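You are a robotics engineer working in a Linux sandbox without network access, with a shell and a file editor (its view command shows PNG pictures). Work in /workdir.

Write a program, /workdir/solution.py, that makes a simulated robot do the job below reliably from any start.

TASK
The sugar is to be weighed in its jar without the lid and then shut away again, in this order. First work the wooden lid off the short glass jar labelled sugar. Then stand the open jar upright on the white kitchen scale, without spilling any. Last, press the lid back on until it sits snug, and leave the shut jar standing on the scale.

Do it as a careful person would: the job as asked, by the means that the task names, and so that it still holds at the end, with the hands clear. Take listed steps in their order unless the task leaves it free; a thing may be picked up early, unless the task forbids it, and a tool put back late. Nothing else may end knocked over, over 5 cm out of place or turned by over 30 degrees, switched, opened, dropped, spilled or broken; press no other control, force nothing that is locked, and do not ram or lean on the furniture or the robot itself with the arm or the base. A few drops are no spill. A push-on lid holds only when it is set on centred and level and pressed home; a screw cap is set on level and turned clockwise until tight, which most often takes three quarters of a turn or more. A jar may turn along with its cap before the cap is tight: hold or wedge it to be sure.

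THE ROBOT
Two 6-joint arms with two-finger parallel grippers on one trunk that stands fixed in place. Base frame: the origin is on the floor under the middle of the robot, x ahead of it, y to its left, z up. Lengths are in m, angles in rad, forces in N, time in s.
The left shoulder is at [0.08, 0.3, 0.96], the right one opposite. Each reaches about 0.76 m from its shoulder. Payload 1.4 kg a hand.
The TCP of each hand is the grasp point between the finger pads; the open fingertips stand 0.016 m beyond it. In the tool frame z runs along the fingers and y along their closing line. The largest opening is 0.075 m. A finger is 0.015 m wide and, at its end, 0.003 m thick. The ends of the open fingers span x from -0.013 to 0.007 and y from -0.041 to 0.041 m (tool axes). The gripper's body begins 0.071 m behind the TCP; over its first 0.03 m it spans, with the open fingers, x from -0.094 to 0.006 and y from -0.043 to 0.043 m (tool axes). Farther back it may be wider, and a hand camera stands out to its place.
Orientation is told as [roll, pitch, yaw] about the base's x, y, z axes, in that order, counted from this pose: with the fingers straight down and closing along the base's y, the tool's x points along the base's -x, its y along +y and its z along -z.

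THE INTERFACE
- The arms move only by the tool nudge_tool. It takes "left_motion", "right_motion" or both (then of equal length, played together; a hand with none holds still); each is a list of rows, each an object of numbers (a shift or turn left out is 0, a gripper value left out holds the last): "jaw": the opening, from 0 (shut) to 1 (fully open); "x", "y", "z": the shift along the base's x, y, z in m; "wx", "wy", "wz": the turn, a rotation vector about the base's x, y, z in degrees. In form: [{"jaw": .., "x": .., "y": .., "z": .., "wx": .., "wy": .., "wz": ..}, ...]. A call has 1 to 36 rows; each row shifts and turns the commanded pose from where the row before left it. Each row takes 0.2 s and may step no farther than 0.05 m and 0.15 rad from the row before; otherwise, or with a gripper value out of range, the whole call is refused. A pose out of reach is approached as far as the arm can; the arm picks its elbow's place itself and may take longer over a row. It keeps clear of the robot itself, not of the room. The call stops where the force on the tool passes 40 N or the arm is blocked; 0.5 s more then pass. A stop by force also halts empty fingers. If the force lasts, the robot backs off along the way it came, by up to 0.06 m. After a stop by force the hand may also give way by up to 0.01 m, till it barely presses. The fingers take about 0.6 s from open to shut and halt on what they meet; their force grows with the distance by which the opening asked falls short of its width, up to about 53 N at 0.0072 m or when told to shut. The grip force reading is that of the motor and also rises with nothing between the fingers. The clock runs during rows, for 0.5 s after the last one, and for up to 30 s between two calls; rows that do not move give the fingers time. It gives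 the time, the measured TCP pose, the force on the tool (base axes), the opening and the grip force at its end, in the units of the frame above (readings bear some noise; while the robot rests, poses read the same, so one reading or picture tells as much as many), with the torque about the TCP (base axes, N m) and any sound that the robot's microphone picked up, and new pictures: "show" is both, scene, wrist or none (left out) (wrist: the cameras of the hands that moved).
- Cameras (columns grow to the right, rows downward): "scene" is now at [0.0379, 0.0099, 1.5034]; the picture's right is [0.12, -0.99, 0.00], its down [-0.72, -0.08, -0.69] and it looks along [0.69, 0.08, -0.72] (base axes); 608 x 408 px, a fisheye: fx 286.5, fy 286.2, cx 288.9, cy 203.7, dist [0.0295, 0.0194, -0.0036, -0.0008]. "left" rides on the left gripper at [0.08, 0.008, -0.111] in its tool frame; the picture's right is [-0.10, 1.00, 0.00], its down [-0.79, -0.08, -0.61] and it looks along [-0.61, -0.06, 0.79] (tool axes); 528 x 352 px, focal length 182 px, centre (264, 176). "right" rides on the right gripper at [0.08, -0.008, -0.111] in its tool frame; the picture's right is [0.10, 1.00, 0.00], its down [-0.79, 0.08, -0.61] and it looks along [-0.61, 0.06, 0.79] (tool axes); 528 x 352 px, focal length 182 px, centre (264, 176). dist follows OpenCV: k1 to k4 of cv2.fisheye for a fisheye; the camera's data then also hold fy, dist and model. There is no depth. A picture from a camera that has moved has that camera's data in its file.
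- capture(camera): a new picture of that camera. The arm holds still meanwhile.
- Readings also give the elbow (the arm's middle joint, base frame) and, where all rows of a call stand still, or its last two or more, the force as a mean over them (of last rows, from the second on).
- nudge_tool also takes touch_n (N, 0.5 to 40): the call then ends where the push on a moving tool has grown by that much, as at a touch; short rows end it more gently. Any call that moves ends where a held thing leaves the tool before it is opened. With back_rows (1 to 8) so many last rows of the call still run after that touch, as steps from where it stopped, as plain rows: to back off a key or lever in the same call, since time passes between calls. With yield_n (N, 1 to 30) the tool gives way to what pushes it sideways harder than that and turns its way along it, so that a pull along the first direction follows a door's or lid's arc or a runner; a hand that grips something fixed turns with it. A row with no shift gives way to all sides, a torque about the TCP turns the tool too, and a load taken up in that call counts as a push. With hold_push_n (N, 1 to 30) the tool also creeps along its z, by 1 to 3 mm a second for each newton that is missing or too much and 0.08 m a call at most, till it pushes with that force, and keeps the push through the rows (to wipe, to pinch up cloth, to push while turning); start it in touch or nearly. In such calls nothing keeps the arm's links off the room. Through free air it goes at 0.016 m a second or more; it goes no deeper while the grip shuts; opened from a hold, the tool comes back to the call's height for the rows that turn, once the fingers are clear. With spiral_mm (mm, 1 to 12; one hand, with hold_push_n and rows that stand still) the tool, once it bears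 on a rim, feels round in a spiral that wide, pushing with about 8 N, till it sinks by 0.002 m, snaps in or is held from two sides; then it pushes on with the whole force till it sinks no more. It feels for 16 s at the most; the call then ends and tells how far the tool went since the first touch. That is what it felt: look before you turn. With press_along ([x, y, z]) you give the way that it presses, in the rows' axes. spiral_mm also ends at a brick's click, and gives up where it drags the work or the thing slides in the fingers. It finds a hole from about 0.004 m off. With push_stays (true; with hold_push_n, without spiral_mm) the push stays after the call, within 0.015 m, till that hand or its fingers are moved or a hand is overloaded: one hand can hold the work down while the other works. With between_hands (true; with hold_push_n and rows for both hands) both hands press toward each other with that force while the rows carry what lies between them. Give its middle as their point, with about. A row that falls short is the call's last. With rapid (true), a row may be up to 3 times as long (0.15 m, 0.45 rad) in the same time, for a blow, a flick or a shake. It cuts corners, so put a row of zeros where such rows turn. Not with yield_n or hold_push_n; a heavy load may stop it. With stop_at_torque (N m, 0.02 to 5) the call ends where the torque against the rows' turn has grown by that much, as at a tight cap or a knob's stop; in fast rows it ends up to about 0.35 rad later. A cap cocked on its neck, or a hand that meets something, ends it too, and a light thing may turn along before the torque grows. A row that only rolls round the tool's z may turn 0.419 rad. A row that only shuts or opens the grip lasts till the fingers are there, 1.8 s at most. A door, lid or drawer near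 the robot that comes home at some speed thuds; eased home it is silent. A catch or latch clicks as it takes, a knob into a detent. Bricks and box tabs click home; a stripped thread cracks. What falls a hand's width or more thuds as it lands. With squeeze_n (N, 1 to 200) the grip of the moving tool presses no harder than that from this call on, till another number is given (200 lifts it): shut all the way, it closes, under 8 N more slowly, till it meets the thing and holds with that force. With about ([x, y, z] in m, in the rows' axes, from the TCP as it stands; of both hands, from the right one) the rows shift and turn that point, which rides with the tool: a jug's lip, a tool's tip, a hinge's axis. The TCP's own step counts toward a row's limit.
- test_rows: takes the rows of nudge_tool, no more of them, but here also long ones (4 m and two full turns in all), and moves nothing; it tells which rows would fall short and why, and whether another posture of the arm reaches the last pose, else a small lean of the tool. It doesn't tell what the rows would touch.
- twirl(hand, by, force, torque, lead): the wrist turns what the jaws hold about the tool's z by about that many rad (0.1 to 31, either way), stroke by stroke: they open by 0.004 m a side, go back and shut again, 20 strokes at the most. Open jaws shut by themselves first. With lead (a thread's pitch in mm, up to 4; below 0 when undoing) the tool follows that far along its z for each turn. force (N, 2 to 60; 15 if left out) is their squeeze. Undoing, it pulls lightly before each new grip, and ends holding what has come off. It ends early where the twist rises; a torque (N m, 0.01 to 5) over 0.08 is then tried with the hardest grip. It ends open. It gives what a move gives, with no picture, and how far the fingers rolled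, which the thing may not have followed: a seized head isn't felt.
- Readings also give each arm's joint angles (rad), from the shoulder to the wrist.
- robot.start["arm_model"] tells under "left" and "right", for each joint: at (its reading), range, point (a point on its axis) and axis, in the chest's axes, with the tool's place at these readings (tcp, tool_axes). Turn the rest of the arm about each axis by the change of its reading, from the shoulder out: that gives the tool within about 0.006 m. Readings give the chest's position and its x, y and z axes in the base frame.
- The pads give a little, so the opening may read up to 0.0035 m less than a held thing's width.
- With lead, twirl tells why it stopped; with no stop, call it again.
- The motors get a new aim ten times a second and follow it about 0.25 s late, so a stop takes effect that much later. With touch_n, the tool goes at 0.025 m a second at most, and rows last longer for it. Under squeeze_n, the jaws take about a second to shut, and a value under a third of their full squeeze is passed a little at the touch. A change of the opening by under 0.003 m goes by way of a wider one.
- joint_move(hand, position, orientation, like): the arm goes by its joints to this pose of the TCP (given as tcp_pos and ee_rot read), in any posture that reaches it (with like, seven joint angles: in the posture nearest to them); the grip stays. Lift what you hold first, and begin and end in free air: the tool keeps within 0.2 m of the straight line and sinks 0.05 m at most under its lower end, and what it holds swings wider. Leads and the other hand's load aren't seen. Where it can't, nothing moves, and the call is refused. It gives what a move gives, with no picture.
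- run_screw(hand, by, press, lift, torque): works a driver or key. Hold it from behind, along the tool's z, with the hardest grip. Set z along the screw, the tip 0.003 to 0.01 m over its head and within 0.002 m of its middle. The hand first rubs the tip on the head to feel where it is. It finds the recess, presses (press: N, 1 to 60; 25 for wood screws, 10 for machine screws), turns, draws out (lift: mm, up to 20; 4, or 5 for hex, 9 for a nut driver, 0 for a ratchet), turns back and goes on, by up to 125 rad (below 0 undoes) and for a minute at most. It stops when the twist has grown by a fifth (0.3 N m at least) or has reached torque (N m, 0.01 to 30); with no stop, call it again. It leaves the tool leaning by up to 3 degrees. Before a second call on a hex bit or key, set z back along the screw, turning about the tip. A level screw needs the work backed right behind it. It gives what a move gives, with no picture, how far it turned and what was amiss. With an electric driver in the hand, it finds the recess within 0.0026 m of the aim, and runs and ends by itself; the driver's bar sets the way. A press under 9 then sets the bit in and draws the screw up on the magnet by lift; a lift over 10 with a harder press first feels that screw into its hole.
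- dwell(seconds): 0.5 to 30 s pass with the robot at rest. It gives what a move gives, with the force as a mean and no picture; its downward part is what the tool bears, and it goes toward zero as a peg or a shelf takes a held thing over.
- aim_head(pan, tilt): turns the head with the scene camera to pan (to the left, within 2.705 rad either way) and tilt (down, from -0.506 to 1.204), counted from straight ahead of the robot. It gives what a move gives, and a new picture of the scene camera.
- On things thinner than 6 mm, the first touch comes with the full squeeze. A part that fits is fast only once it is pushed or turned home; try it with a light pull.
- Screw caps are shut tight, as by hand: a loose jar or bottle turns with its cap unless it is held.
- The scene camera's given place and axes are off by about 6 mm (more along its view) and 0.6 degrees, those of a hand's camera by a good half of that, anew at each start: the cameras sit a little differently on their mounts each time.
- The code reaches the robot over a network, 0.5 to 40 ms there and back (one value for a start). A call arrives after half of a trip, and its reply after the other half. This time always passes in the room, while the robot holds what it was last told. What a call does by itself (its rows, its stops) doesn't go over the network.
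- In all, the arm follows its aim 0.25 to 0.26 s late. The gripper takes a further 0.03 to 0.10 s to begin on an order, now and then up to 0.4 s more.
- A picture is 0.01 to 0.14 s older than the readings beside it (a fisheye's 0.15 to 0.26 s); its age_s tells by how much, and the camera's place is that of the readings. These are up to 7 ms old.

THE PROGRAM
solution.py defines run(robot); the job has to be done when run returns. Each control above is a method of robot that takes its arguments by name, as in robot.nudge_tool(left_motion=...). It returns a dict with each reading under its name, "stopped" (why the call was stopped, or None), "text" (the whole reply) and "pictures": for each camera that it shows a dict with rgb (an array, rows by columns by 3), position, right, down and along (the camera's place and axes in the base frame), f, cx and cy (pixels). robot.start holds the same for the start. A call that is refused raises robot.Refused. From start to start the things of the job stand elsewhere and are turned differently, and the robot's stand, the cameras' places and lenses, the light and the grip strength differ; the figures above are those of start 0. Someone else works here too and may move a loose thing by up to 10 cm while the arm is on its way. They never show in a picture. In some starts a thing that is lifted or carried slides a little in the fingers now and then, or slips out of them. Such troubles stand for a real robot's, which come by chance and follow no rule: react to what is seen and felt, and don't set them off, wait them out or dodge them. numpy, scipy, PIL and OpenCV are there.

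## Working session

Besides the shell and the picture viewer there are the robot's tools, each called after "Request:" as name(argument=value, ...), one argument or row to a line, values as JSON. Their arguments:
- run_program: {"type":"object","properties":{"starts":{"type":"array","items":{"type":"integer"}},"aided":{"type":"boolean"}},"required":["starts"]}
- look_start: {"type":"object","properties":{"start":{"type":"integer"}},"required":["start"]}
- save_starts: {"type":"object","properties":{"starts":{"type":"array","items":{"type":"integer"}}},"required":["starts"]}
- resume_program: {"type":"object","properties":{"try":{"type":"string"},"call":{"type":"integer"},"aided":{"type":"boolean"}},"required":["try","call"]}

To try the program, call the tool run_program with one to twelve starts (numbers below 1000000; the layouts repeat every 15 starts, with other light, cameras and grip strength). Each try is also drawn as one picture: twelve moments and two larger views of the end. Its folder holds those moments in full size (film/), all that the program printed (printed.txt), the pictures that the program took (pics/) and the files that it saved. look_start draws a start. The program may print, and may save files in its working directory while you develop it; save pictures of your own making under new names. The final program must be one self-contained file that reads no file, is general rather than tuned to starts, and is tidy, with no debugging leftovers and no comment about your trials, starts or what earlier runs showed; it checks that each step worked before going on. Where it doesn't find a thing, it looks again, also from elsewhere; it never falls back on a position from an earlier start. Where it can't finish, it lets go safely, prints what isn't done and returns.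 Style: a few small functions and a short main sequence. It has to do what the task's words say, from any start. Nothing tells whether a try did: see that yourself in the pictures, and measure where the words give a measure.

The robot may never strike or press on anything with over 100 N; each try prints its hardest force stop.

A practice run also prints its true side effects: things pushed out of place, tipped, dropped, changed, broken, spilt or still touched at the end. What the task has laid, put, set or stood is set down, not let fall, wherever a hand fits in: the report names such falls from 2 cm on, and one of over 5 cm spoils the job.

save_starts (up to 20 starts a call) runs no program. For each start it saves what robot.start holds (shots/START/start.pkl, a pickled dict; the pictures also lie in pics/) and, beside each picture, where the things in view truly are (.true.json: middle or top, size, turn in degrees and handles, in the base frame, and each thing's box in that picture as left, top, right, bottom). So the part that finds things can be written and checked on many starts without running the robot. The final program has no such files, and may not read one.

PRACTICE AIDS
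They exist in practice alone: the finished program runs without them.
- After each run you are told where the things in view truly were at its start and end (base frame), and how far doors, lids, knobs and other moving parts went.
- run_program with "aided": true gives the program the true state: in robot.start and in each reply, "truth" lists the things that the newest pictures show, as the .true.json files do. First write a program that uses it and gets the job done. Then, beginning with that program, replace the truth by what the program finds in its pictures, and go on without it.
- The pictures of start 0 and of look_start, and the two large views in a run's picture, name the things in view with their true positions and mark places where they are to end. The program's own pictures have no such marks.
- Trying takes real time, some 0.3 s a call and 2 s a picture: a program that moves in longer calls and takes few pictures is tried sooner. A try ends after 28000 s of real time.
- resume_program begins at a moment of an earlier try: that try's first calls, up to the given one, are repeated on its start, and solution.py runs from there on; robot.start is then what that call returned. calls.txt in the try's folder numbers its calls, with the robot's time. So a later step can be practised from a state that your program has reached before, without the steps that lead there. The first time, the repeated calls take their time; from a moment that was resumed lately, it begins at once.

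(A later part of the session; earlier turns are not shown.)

Request:
run_program(
  starts=[0,1,2,3,5,6],
  aided=true,
)

```text
start 0: the program ran to its end; ended at 83 s after 83 calls; force stops 0; side effects: jar sugar is still touched; jar sugar/cap is still touched; picture: runs/014_start0/film.png
truly, at the start (base frame, m): sugar jar middle [0.513, -0.002, 0.934], turned 5.0 degrees; kitchen scale pan top [0.58, -0.162, 0.898], turned 0.0 degrees; kitchen scale middle [0.58, -0.18, 0.889], turned 0.0 degrees; cutlery drawer middle [0.698, 0.285, 0.743], slid to 0.0 (shut 0.0, open 0.4); sugar jar lid middle [0.513, -0.002, 0.987], turned 5.0 degrees; left food cupboard door middle [0.513, -0.214, 0.475], turned to 0.0 degrees (shut 0.0, open 95.0); slice of bread middle [0.834, -0.35, 0.893]; side plate middle [0.835, -0.35, 0.89], turned -90.0 degrees; teaspoon middle [0.805, 0.405, 0.887], turned -18.0 degrees
truly, at the end (base frame, m): sugar jar middle [0.557, 0.004, 0.934], turned 1.0 degrees; kitchen scale pan top [0.58, -0.162, 0.898], turned 0.0 degrees; sugar jar lid middle [0.557, 0.004, 0.987], turned 1.0 degrees; kitchen scale middle [0.58, -0.18, 0.889], turned 0.0 degrees; cutlery drawer middle [0.698, 0.285, 0.743], slid to 0.0 (shut 0.0, open 0.4); mug middle [0.865, 0.205, 0.927], turned -155.0 degrees; mug middle [0.835, 0.305, 0.927], turned 170.0 degrees; kettle switch middle [0.963, 0.113, 0.918], turned to 0.0 degrees (shut 0.0, open 14.0)
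truly, parts that move: cutlery drawer slides from 0 (shut) to 400 (open) mm: 0 at the start, 0 to 0 on the way, 0 at the end; left food cupboard door turns from 0 (shut) to 95 (open) degrees: 0 at the start, 0 to 0 on the way, 0 at the end; kettle switch turns from 0 (shut) to 14 (open) degrees: 0 at the start, 0 to 0 on the way, 0 at the end
  -7.8 880.5] 0.939 1.0
21 fetch/close_in left t 24 [522.4  -3.1 945.3] az -35 th 67.9 roll -0.0 turn [ 0.7 -2.3 -1.2] gap 0.075 [('jar', array([513.,  -2., 880.]), 0), ('lid', array([513.,  -2., 880.]), 0)]
25 fetch left t 29 [522.1  -4.  960.7] az -35 th 67.7 roll 0.2 turn [ 1.  -2.  -1.4] gap 0.0703 [('jar', array([513.,  -2., 894.]), 0), ('lid', array([513.,  -2., 894.]), 0)]
28 fetch left t 32 [562.8  -3.6 973.4] az -40 th 69.9 roll -0.9 turn [ 1.  -2.4 -1.6] gap 0.0703 [('jar', array([553.,  -4., 907.]), 2), ('lid', array([552.,  -2., 907.]), 2)]
38 fetch left t 41 [564.6   0.2 946.1] az -40 th 68.2 roll -0.0 turn [ 0.6 -2.5 -1.5] gap 0.0751 [('jar', array([554.,   0., 880.]), 0), ('lid', array([554.,   0., 880.]), 0)]
       find_lid [568.3  -3.9 880.3] 0.733 0.827
54 open_jar/close_in right t 57 [ 529.  -123.1 1057.4] az 69 th 76.7 roll -2.2 turn [-1.8 -1.7 -0. ] gap 0.0751 [('jar', array([556.,   3., 880.]), 0), ('lid', array([556.,   3., 880.]), 0)]
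       find_lid [555.6   5.7 878.3] 0.913 0.753
57 open_jar/close_in right t 60 [533.9 -56.2 998.8] az 70 th 77.8 roll -0.0 turn [-2.  -1.9  0. ] gap 0.0751 [('jar', array([556.,   3., 880.]), 0), ('lid', array([556.,   3., 880.]), 0)]
       find_lid [554.7   3.4 879.6] 0.793 0.878
63 open_jar/close_in right t 65 [545.4 -24.6 988.9] az 70 th 78.1 roll 0.0 turn [-2.1 -2.  -0. ] gap 0.0751 [('jar', array([556.,   3., 880.]), 0), ('lid', array([556.,   4., 880.]), 0)]
       find_lid [555.    2.9 880.5] 0.861 0.88
66 open_jar/close_in right t 68 [552.6  -3.2 989.5] az 70 th 77.6 roll 0.0 turn [-2.2 -2.  -0. ] gap 0.0751 [('jar', array([556.,   4., 880.]), 0), ('lid', array([556.,   4., 880.]), 0)]
   !! 80 open_jar/bear stopped in row 2 (left hand): the arm was blocked; the commanded pose is now the measured one ['stops so far: 1', 'stopped in row 2 (left hand): the arm was blocked; the commanded pose is now the measured one']
Not finished: the left hand was stopped: stopped in row 2 (left hand): the arm was blocked; the commanded pose is now the measured one
   !! 81  None ['stops so far: 1']
   !! 82 look None ['stops so far: 1']
82  left t 82 [564.9   2.3 902. ] az -39 th 90.5 roll 0.6 turn [ 1.  -2.7 -0.9] gap 0.0704 [('jar', array([557.,   4., 880.]), 0), ('lid', array([557.,   4., 880.]), 0)]
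   !! 83 look None ['stops so far: 1']
83  right t 83 [551.6  -3.7 989. ] az 70 th 77.5 roll 0.4 turn [-2.2 -1.6  0.3] gap 0.069 [('jar', array([557.,   4., 880.]), 0), ('lid', array([557.,   4., 880.]), 0)]

start 1: the program ran to its end; ended at 180 s after 187 calls; force stops 0; side effects: jar sugar/cap is still touched; picture: runs/014_start1/film.png
truly, at the start (base frame, m): sugar jar middle [0.672, 0.193, 0.934], turned 143.0 degrees; kitchen scale pan top [0.68, -0.112, 0.898], turned 0.0 degrees; sugar jar lid middle [0.672, 0.193, 0.987], turned 143.0 degrees; kitchen scale middle [0.68, -0.13, 0.889], turned 0.0 degrees; cutlery drawer middle [0.798, 0.335, 0.743], slid to 0.0 (shut 0.0, open 0.4)
truly, at the end (base frame, m): sugar jar middle [0.669, -0.11, 0.952], turned 126.0 degrees; kitchen scale pan top [0.68, -0.112, 0.898], turned 0.0 degrees; sugar jar lid middle [0.668, -0.11, 1.008], turned 79.0 degrees; kitchen scale middle [0.68, -0.13, 0.889], turned 0.0 degrees; slice of bread middle [0.934, -0.3, 0.893]; side plate middle [0.935, -0.3, 0.89], turned -90.0 degrees
truly, parts that move: cutlery drawer slides from 0 (shut) to 400 (open) mm: 0 at the start, 0 to 0 on the way, 0 at the end; kitchen scale tare button slides from 0 (shut) to 2 (open) mm: -0 at the start, -0 to -0 on the way, -0 at the end; kettle switch turns from 0 (shut) to 14 (open) degrees: 0 at the start, 0 to 0 on the way, 0 at the end; toaster browning dial turns from 0 (shut) to 250 (open) degrees: 100 at the start, 100 to 100 on the way, 100 at the end
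75
       find_lid [ 669.  -102.5  922.9] 0.685 0.688
148 shut_jar right t 149 [ 678.9 -104.4 1027.3] az 35 th 78.0 roll 0.0 turn [ 2.  -1.   0.6] gap 0.0681 [('jar', array([ 669., -109.,  898.]), 0), ('lid', array([ 671., -109.,  922.]), 0)]
       find_glass [ 679.1 -101.6  896.6] 0.582 0.847
       find_lid [684.1 -99.3 920.3] 0.944 0.839
149 shut_jar left t 150 [ 599.3  -17.4 1056.8] az -50 th 78.4 roll -1.8 turn [0.8 2.6 1.8] gap 0.0748 [('jar', array([ 669., -109.,  898.]), 0), ('lid', array([ 671., -109.,  922.]), 0)]
       find_glass [ 672.1 -106.2  901.2] 0.588 0.721
       find_lid [ 671.8 -104.7  925.1] 0.702 0.658
159 shut_jar right t 157 [ 673.  -106.4 1026.4] az 35 th 78.0 roll 0.1 turn [ 2.  -1.   0.6] gap 0.0681 [('jar', array([ 668., -109.,  898.]), 0), ('lid', array([ 665., -111.,  921.]), 0)]
       find_glass [ 678.8 -101.4  896.8] 0.651 0.818
       find_lid [ 678.5 -101.1  919.6] 0.996 0.847
160 shut_jar left t 158 [ 599.3  -17.5 1057.4] az -50 th 78.4 roll -1.8 turn [0.8 2.6 1.8] gap 0.0748 [('jar', array([ 668., -109.,  898.]), 0), ('lid', array([ 665., -111.,  921.]), 0)]
       find_glass [ 668.1 -103.6  901. ] 0.607 0.754
       find_lid [ 665.9 -107.4  923.9] 0.688 0.697
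179 shut_jar right t 173 [ 675.4 -106.5 1004.5] az 35 th 78.8 roll -0.4 turn [ 2.  -1.1  0.7] gap 0.0681 [('jar', array([ 668., -110.,  898.]), 0), ('lid', array([ 667., -110.,  899.]), 1)]
       find_glass [ 680.1 -101.4  887.3] 0.602 0.648
180 shut_jar left t 173 [ 599.2  -17.6 1058.9] az -50 th 78.5 roll -1.6 turn [0.8 2.6 1.7] gap 0.0748 [('jar', array([ 668., -110.,  898.]), 0), ('lid', array([ 667., -110.,  899.]), 1)]
   !! 184 shut_jar/bear stopped in row 2 (right hand): the arm was blocked; the commanded pose is now the measured one ['stops so far: 1', 'stopped in row 2 (right hand): the arm was blocked; the commanded pose is now the measured one']
Not finished: the right hand was stopped: stopped in row 2 (right hand): the arm was blocked; the commanded pose is now the measured one
   !! 185  None ['stops so far: 1']
   !! 186 look None ['stops so far: 1']
186  left t 179 [ 600.2  -17.4 1059.6] az -50 th 78.7 roll -1.4 turn [0.8 2.3 1.8] gap 0.0748 [('jar', array([ 669., -110.,  898.]), 0), ('lid', array([ 668., -110.,  901.]), 1)]
   !! 187 look None ['stops so far: 1']
187  right t 180 [ 675.6 -105.1 1006.1] az 35 th 78.9 roll -0.4 turn [ 2.  -1.   0.7] gap 0.0681 [('jar', array([ 669., -110.,  898.]), 0), ('lid', array([ 668., -110.,  901.]), 1)]

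start 2: the program ran to its end; ended at 45 s after 40 calls; force stops 0; side effects: jar sugar is still touched; jar sugar/cap is still touched; picture: runs/014_start2/film.png
truly, at the start (base frame, m): sugar jar middle [0.67, 0.072, 0.934], turned -42.0 degrees; kitchen scale pan top [0.63, -0.112, 0.898], turned 0.0 degrees; kitchen scale middle [0.63, -0.13, 0.889], turned 0.0 degrees; sugar jar lid middle [0.67, 0.072, 0.987], turned -42.0 degrees; cutlery drawer middle [0.748, 0.335, 0.743], slid to 0.0 (shut 0.0, open 0.4)
truly, at the end (base frame, m): sugar jar middle [0.726, 0.061, 0.952], turned -44.0 degrees; kitchen scale pan top [0.63, -0.112, 0.898], turned 0.0 degrees; sugar jar lid middle [0.725, 0.061, 1.005], turned -44.0 degrees; kitchen scale tare button middle [0.685, -0.216, 0.899], slid to -0.0 (shut 0.0, open 0.002); kitchen scale middle [0.63, -0.13, 0.889], turned 0.0 degrees; mug middle [0.915, 0.255, 0.927], turned -155.0 degrees; kettle switch middle [1.013, 0.163, 0.918], turned to 0.0 degrees (shut 0.0, open 14.0); slice of bread middle [0.884, -0.3, 0.893]; side plate middle [0.885, -0.3, 0.89], turned -90.0 degrees; mug middle [0.885, 0.355, 0.927], turned 170.0 degrees; cutlery drawer middle [0.748, 0.335, 0.743], slid to 0.0 (shut 0.0, open 0.4); kettle middle [1.11, 0.187, 0.994], turned -90.0 degrees; cereal bowl middle [0.86, -0.51, 0.914], turned -90.0 degrees; kettle base middle [1.11, 0.218, 0.891], turned -90.0 degrees; kettle lid middle [1.111, 0.215, 1.095], turned to -0.0 degrees (shut 0.0, open 82.0); teaspoon middle [0.855, 0.455, 0.887], turned -18.0 degrees
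truly, parts that move: cutlery drawer slides from 0 (shut) to 400 (open) mm: 0 at the start, 0 to 0 on the way, 0 at the end; kettle switch turns from 0 (shut) to 14 (open) degrees: 0 at the start, 0 to 0 on the way, 0 at the end; kitchen scale tare button slides from 0 (shut) to 2 (open) mm: -0 at the start, -0 to -0 on the way, -0 at the end; kettle lid turns from 0 (shut) to 82 (open) degrees: -0 at the start, -0 to -0 on the way, -0 at the end
671.,  72., 880.]), 0)]
22 fetch left t 27 [680.4  66.5 957.3] az -21 th 67.3 roll 0.1 turn [-3.9 -1.2  1.1] gap 0.0702 [('jar', array([670.,  72., 894.]), 1), ('lid', array([671.,  72., 894.]), 1)]
   !! 24 fetch/go None ['left hand out of reach, approached as far as the arm can: row 4 (row 4: the arm is stretched; short by 0.022 m and 0.035 rad)']
25 fetch left t 30 [757.   51.3 974.4] az -28 th 74.9 roll 0.2 turn [ -6.5 -10.5   0.8] gap 0.0702 [('jar', array([739.,  56., 958.]), 7), ('lid', array([733.,  59., 957.]), 7)]
   !! 26 fetch/reach/go None ['left hand out of reach, approached as far as the arm can: row 1 (row 1: the arm is stretched; short by 0.019 m and 0.052 rad)']
   !! 27 fetch/go None ['left hand out of reach, approached as far as the arm can: row 1 (row 1: the arm is stretched; short by 0.004 m and 0.017 rad)']
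   !! 30 fetch/reach/go None ['left hand out of reach, approached as far as the arm can: row 1 (row 1: the arm is stretched; short by 0.017 m and 0.052 rad)']
31 fetch left t 35 [ 748.5   51.5 1004.4] az -29 th 75.0 roll -0.1 turn [-3.8 -1.1  0.5] gap 0.075 [('jar', array([716.,  60., 880.]), 0), ('lid', array([716.,  60., 880.]), 0)]
       find_lid [858.4  23.7 888.8] 0.374 0.4
   !! 32 open_jar/reach/go None ['left hand out of reach, approached as far as the arm can: row 1 (row 1: the arm is stretched; short by 0.007 m and 0.017 rad)']
   !! 33 open_jar/reach/go None ['left hand out of reach, approached as far as the arm can: row 1 (row 1: the arm is stretched; short by 0.007 m and 0.017 rad)']
   !! 34 open_jar/reach/go None ['left hand out of reach, approached as far as the arm can: row 1 (row 1: the arm is stretched; short by 0.005 m and 0.0 rad)']
   !! 36 open_jar/close_in/go None ['right hand out of reach, approached as far as the arm can: row 10 (row 10: the arm is stretched; short by 0.005 m and 0.017 rad)']
37 open_jar/close_in right t 42 [ 611.2 -199.1 1058.4] az 52 th 52.0 roll 12.9 turn [-1.1 10.5 -0. ] gap 0.075 [('jar', array([726.,  61., 898.]), 1), ('lid', array([725.,  61., 898.]), 1)]
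       find_lid [968.6  74.9 848.5] 0.544 0.367
Not finished: the jar is not where it was
39  left t 44 [745.7  50.5 978. ] az -31 th 72.1 roll -1.0 turn [-3.6 -1.7  0.6] gap 0.068 [('jar', array([726.,  61., 898.]), 1), ('lid', array([725.,  61., 898.]), 1)]
40  right t 45 [ 629.5 -198.1 1051.7] az 50 th 54.6 roll 10.5 turn [-0.9  3.1  0.1] gap 0.075 [('jar', array([726.,  61., 898.]), 1), ('lid', array([725.,  61., 898.]), 1)]

start 3: the program ran to its end; ended at 42 s after 39 calls; force stops 0; side effects: jar sugar/cap is still touched; picture: runs/014_start3/film.png
truly, at the start (base frame, m): sugar jar middle [0.584, 0.248, 0.934], turned 156.0 degrees; kitchen scale pan top [0.63, -0.062, 0.898], turned 0.0 degrees; sugar jar lid middle [0.584, 0.248, 0.987], turned 156.0 degrees; kitchen scale tare button middle [0.685, -0.166, 0.899], slid to -0.0 (shut 0.0, open 0.002); kitchen scale middle [0.63, -0.08, 0.889], turned 0.0 degrees; cutlery drawer middle [0.748, 0.385, 0.743], slid to 0.0 (shut 0.0, open 0.4)
truly, at the end (base frame, m): sugar jar middle [0.587, 0.248, 0.934], turned 159.0 degrees; kitchen scale pan top [0.63, -0.062, 0.898], turned 0.0 degrees; sugar jar lid middle [0.588, 0.248, 0.987], turned 159.0 degrees; cutlery drawer middle [0.748, 0.385, 0.743], slid to 0.0 (shut 0.0, open 0.4); mug middle [0.915, 0.305, 0.927], turned -155.0 degrees; kitchen scale middle [0.63, -0.08, 0.889], turned 0.0 degrees; mug middle [0.885, 0.405, 0.927], turned 170.0 degrees; teaspoon middle [0.855, 0.505, 0.887], turned -18.0 degrees
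truly, parts that move: kitchen scale tare button slides from 0 (shut) to 2 (open) mm: -0 at the start, -0 to -0 on the way, -0 at the end; cutlery drawer slides from 0 (shut) to 400 (open) mm: 0 at the start, 0 to 0 on the way, 0 at the end
       spot_scale [649. -79. 898.] [  -0. 1000.   -0.]
       spot_jar [602. 256. 880.]
6 fetch left t 10 [ 487.6   25.3 1118. ] az -18 th 42.8 roll 0.8 turn [ 0.1 -2.8  1. ] gap 0.075 [('jar', array([584., 248., 880.]), 0), ('lid', array([584., 248., 880.]), 0)]
       spot_scale [641. -70. 898.] [  -0. 1000.   -0.]
       spot_edge 0.792
8 fetch/close_in left t 13 [ 474.2  276.7 1057.2] az -4 th 67.0 roll -0.2 turn [ 0.3 -2.3  1.4] gap 0.075 [('jar', array([584., 248., 880.]), 0), ('lid', array([584., 248., 880.]), 0)]
       find_lid [600.5 253.2 877.1] 0.864 0.889
11 fetch/close_in left t 17 [535.7 259.3 952.7] az -5 th 67.9 roll -0.0 turn [ 0.2 -2.1  1.6] gap 0.075 [('jar', array([584., 248., 880.]), 0), ('lid', array([584., 248., 880.]), 0)]
       find_lid [600.8 253.  877.6] 0.883 0.965
19 fetch/close_in left t 23 [572.1 255.3 943.6] az -5 th 68.4 roll -0.1 turn [ 0.1 -2.4  1.5] gap 0.075 [('jar', array([584., 248., 880.]), 0), ('lid', array([584., 248., 880.]), 0)]
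       find_lid [601.4 254.1 880.3] 1.0 0.991
29 fetch/close_in left t 30 [593.4 254.1 942.8] az -5 th 67.6 roll 0.2 turn [ 0.2 -2.2  1.2] gap 0.075 [('jar', array([584., 248., 880.]), 0), ('lid', array([584., 248., 880.]), 0)]
   !! 36 fetch/reach stopped in row 2 (left hand): the arm was blocked; the commanded pose is now the measured one ['stops so far: 1', 'stopped in row 2 (left hand): the arm was blocked; the commanded pose is now the measured one']
Not finished: the left hand was stopped: stopped in row 2 (left hand): the arm was blocked; the commanded pose is now the measured one
   !! 37  None ['stops so far: 1']
   !! 38 look None ['stops so far: 1']
38  left t 41 [609.7 253.8 986.4] az -4 th 73.5 roll -0.2 turn [ 0.  -2.1  1.4] gap 0.0672 [('jar', array([587., 248., 880.]), 0), ('lid', array([588., 248., 880.]), 0)]
   !! 39 look None ['stops so far: 1']
39  right t 42 [ 359.8 -364.6 1066.3] az -3 th 24.2 roll -0.9 turn [-0.8  0.4 -0.5] gap 0.0748 [('jar', array([587., 248., 880.]), 0), ('lid', array([588., 248., 880.]), 0)]

start 5: the program ran to its end; ended at 95 s after 96 calls; force stops 0; side effects: jar sugar is still touched; jar sugar/cap is still touched; picture: runs/014_start5/film.png
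truly, at the start (base frame, m): sugar jar middle [0.619, 0.2, 0.934], turned 13.0 degrees; kitchen scale pan top [0.63, -0.112, 0.898], turned 0.0 degrees; sugar jar lid middle [0.619, 0.2, 0.987], turned 13.0 degrees; kitchen scale middle [0.63, -0.13, 0.889], turned 0.0 degrees; kitchen scale tare button middle [0.685, -0.216, 0.899], slid to -0.0 (shut 0.0, open 0.002); cutlery drawer middle [0.748, 0.335, 0.743], slid to 0.0 (shut 0.0, open 0.4)
truly, at the end (base frame, m): sugar jar middle [0.608, 0.05, 0.934], turned -17.0 degrees; kitchen scale pan top [0.63, -0.112, 0.898], turned 0.0 degrees; sugar jar lid middle [0.615, 0.054, 1.033], turned -20.0 degrees; kitchen scale middle [0.63, -0.13, 0.889], turned 0.0 degrees; cutlery drawer middle [0.748, 0.335, 0.743], slid to 0.0 (shut 0.0, open 0.4); mug middle [0.915, 0.255, 0.927], turned -155.0 degrees; mug middle [0.885, 0.355, 0.927], turned 170.0 degrees; slice of bread middle [0.884, -0.3, 0.893]; side plate middle [0.885, -0.3, 0.89], turned -90.0 degrees
truly, parts that move: kitchen scale tare button slides from 0 (shut) to 2 (open) mm: -0 at the start, -0 to -0 on the way, -0 at the end; cutlery drawer slides from 0 (shut) to 400 (open) mm: 0 at the start, 0 to 0 on the way, 0 at the end; kettle switch turns from 0 (shut) to 14 (open) degrees: 0 at the start, 0 to 0 on the way, 0 at the end
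1
24 fetch/close_in left t 26 [623.6 198.1 946.5] az -11 th 67.1 roll -0.4 turn [ 0.8 -1.2 -0.9] gap 0.0749 [('jar', array([619., 200., 880.]), 0), ('lid', array([619., 200., 880.]), 0)]
29 fetch left t 32 [626.1 198.8 962.7] az -11 th 67.4 roll -0.1 turn [ 0.9 -1.1 -1. ] gap 0.0709 [('jar', array([621., 200., 894.]), 0), ('lid', array([621., 200., 894.]), 0)]
32 fetch left t 36 [617.7  53.9 982.1] az -39 th 70.6 roll -2.0 turn [ 0.7 -1.7 -0.4] gap 0.0709 [('jar', array([613.,  54., 914.]), 4), ('lid', array([611.,  57., 914.]), 4)]
43 fetch left t 46 [613.6  46.5 949.8] az -40 th 68.4 roll -0.0 turn [ 0.4 -1.8 -0.6] gap 0.0749 [('jar', array([607.,  48., 880.]), 0), ('lid', array([607.,  48., 880.]), 0)]
       find_lid [615.6  43.5 881.7] 0.793 0.837
58 open_jar/close_in right t 61 [ 575.7  -77.6 1057.6] az 69 th 76.2 roll -2.3 turn [-2.3 -2.  -0.2] gap 0.0753 [('jar', array([607.,  49., 880.]), 0), ('lid', array([607.,  49., 880.]), 0)]
       find_lid [612.9  65.5 878.3] 0.939 0.775
61 open_jar/close_in right t 64 [591.2   3.3 997.9] az 70 th 77.9 roll 0.0 turn [-2.6 -2.1 -0.2] gap 0.0753 [('jar', array([607.,  49., 880.]), 0), ('lid', array([607.,  49., 880.]), 0)]
       find_lid [605.6  48.3 881.6] 0.812 0.931
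71 open_jar/close_in right t 72 [595.3  20.2 989.6] az 70 th 77.8 roll -0.0 turn [-2.6 -2.1 -0.1] gap 0.0753 [('jar', array([607.,  49., 880.]), 0), ('lid', array([607.,  49., 880.]), 0)]
       find_lid [605.1  46.1 883. ] 0.795 0.867
75 open_jar/close_in right t 75 [604.3  39.5 991.7] az 70 th 78.0 roll 0.2 turn [-2.6 -2.  -0.3] gap 0.0753 [('jar', array([608.,  49., 880.]), 0), ('lid', array([609.,  50., 879.]), 0)]
   !! 93 open_jar/bear stopped in row 2 (left hand): the arm was blocked; the commanded pose is now the measured one ['heard: pop', 'stops so far: 1', 'stopped in row 2 (left hand): the arm was blocked; the commanded pose is now the measured one']
Not finished: the left hand was stopped: stopped in row 2 (left hand): the arm was blocked; the commanded pose is now the measured one
   !! 94  None ['stops so far: 1']
   !! 95 look None ['stops so far: 1']
95  left t 94 [611.5  49.1 902.5] az -40 th 90.3 roll 0.2 turn [ 0.7 -2.  -0.3] gap 0.0709 [('jar', array([608.,  50., 880.]), 0), ('lid', array([615.,  54., 926.]), 9)]
   !! 96 look None ['stops so far: 1']
96  right t 95 [ 609.4   43.3 1038.4] az 70 th 83.7 roll -5.9 turn [-2.5 -1.9 -0.6] gap 0.0698 [('jar', array([608.,  50., 880.]), 0), ('lid', array([615.,  54., 926.]), 9)]

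start 6: the program ran to its end; ended at 49 s after 45 calls; force stops 1, the hardest at 40 N; side effects: jar sugar/cap is still touched; picture: runs/014_start6/film.png
truly, at the start (base frame, m): sugar jar middle [0.687, 0.116, 0.934], turned -26.0 degrees; kitchen scale pan top [0.58, -0.112, 0.898], turned 0.0 degrees; kitchen scale middle [0.58, -0.13, 0.889], turned 0.0 degrees; cutlery drawer middle [0.698, 0.335, 0.743], slid to 0.0 (shut 0.0, open 0.4); sugar jar lid middle [0.687, 0.116, 0.987], turned -26.0 degrees; slice of bread middle [0.834, -0.3, 0.893]; side plate middle [0.835, -0.3, 0.89], turned -90.0 degrees; left food cupboard door middle [0.513, -0.164, 0.475], turned to 0.0 degrees (shut 0.0, open 95.0); egg middle [0.791, -0.513, 0.908], turned 162.0 degrees
truly, at the end (base frame, m): sugar jar middle [0.767, 0.078, 0.935], turned -30.0 degrees; kitchen scale pan top [0.58, -0.112, 0.898], turned 0.0 degrees; sugar jar lid middle [0.768, 0.079, 0.988], turned -30.0 degrees; kettle switch middle [0.963, 0.163, 0.918], turned to 0.0 degrees (shut 0.0, open 14.0); mug middle [0.865, 0.255, 0.927], turned -155.0 degrees; mug middle [0.835, 0.355, 0.927], turned 170.0 degrees; kitchen scale middle [0.58, -0.13, 0.889], turned 0.0 degrees; kettle middle [1.06, 0.187, 0.994], turned -90.0 degrees; kettle lid middle [1.061, 0.215, 1.095], turned to -0.0 degrees (shut 0.0, open 82.0); kettle base middle [1.06, 0.218, 0.891], turned -90.0 degrees; cutlery drawer middle [0.698, 0.335, 0.743], slid to 0.0 (shut 0.0, open 0.4); steel mixing bowl middle [1.105, -0.12, 0.942], turned -90.0 degrees; teaspoon middle [0.805, 0.455, 0.887], turned -18.0 degrees; slice of bread middle [0.834, -0.3, 0.893]; side plate middle [0.835, -0.3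, 0.89], turned -90.0 degrees; kettle base cord middle [1.199, 0.112, 0.911]
truly, parts that move: cutlery drawer slides from 0 (shut) to 400 (open) mm: 0 at the start, 0 to 0 on the way, 0 at the end; left food cupboard door turns from 0 (shut) to 95 (open) degrees: 0 at the start, 0 to 0 on the way, 0 at the end; kettle switch turns from 0 (shut) to 14 (open) degrees: 0 at the start, 0 to 0 on the way, 0 at the end; kitchen scale tare button slides from 0 (shut) to 2 (open) mm: -0 at the start, -0 to -0 on the way, -0 at the end; kettle lid turns from 0 (shut) to 82 (open) degrees: -0 at the start, -0 to -0 on the way, -0 at the end
ray([687., 116., 880.]), 0)]
26 fetch left t 30 [687.4 117.1 958.3] az -17 th 66.9 roll -0.4 turn [-1.1  0.1  0.8] gap 0.0704 [('jar', array([686., 115., 892.]), 1), ('lid', array([686., 115., 892.]), 1)]
   !! 28 fetch/go None ['left hand out of reach, approached as far as the arm can: row 4 (row 4: the arm is stretched; short by 0.009 m and 0.035 rad)']
29 fetch left t 33 [747.5  79.4 978. ] az -29 th 69.8 roll -0.9 turn [-0.9 -0.6  0.5] gap 0.0704 [('jar', array([744.,  76., 910.]), 2), ('lid', array([744.,  77., 910.]), 2)]
   !! 30 fetch/reach/go None ['left hand out of reach, approached as far as the arm can: row 1 (row 1: the arm is stretched; short by 0.015 m and 0.052 rad)']
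   !! 31 fetch/go None ['left hand out of reach, approached as far as the arm can: row 1 (row 1: the arm is stretched; short by 0.005 m and 0.017 rad)']
   !! 34 fetch/reach/go None ['left hand out of reach, approached as far as the arm can: row 1 (row 1: the arm is stretched; short by 0.016 m and 0.052 rad)']
35 fetch left t 38 [ 755.6   76.3 1002.6] az -29 th 75.0 roll -0.1 turn [-1.2 -0.3  0.6] gap 0.0749 [('jar', array([756.,  68., 880.]), 0), ('lid', array([756.,  68., 880.]), 0)]
       find_lid [774.1  65.8 885.3] 0.607 0.541
   !! 41 open_jar/reach None ['left hand out of reach, approached as far as the arm can: row 1 (row 1: the arm is stretched; short by 0.017 m and 0.035 rad)']
   !! 42 open_jar/reach/go stopped in row 5 (left hand): the force on the tool passed its limit at 40 N (the readings are from after the stop); the commanded pose is now the measured one ['stops so far: 1, the hardest at 40 N', 'stopped in row 5 (left hand): the force on the tool passed its limit at 40 N (the readings are from after the stop); the commanded pose is now the measured one']
Not finished: the left hand was stopped: stopped in row 5 (left hand): the force on the tool passed its limit at 40 N (the readings are from after the stop); the commanded pose is now the measured one
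   !! 43  None ['stops so far: 1, the hardest at 40 N']
   !! 44 look None ['stops so far: 1, the hardest at 40 N']
44  left t 48 [779.5  74.8 994.9] az -40 th 94.9 roll 3.6 turn [-1.  -1.2 -0.2] gap 0.0749 [('jar', array([767.,  78., 881.]), 2), ('lid', array([768.,  79., 881.]), 2)]
   !! 45 look None ['stops so far: 1, the hardest at 40 N']
45  right t 49 [ 367.3 -359.  1068.1] az 1 th 26.4 roll 0.0 turn [ 0.2 -1.5  1. ] gap 0.075 [('jar', array([767.,  78., 881.]), 2), ('lid', array([768.,  79., 881.]), 2)]
```

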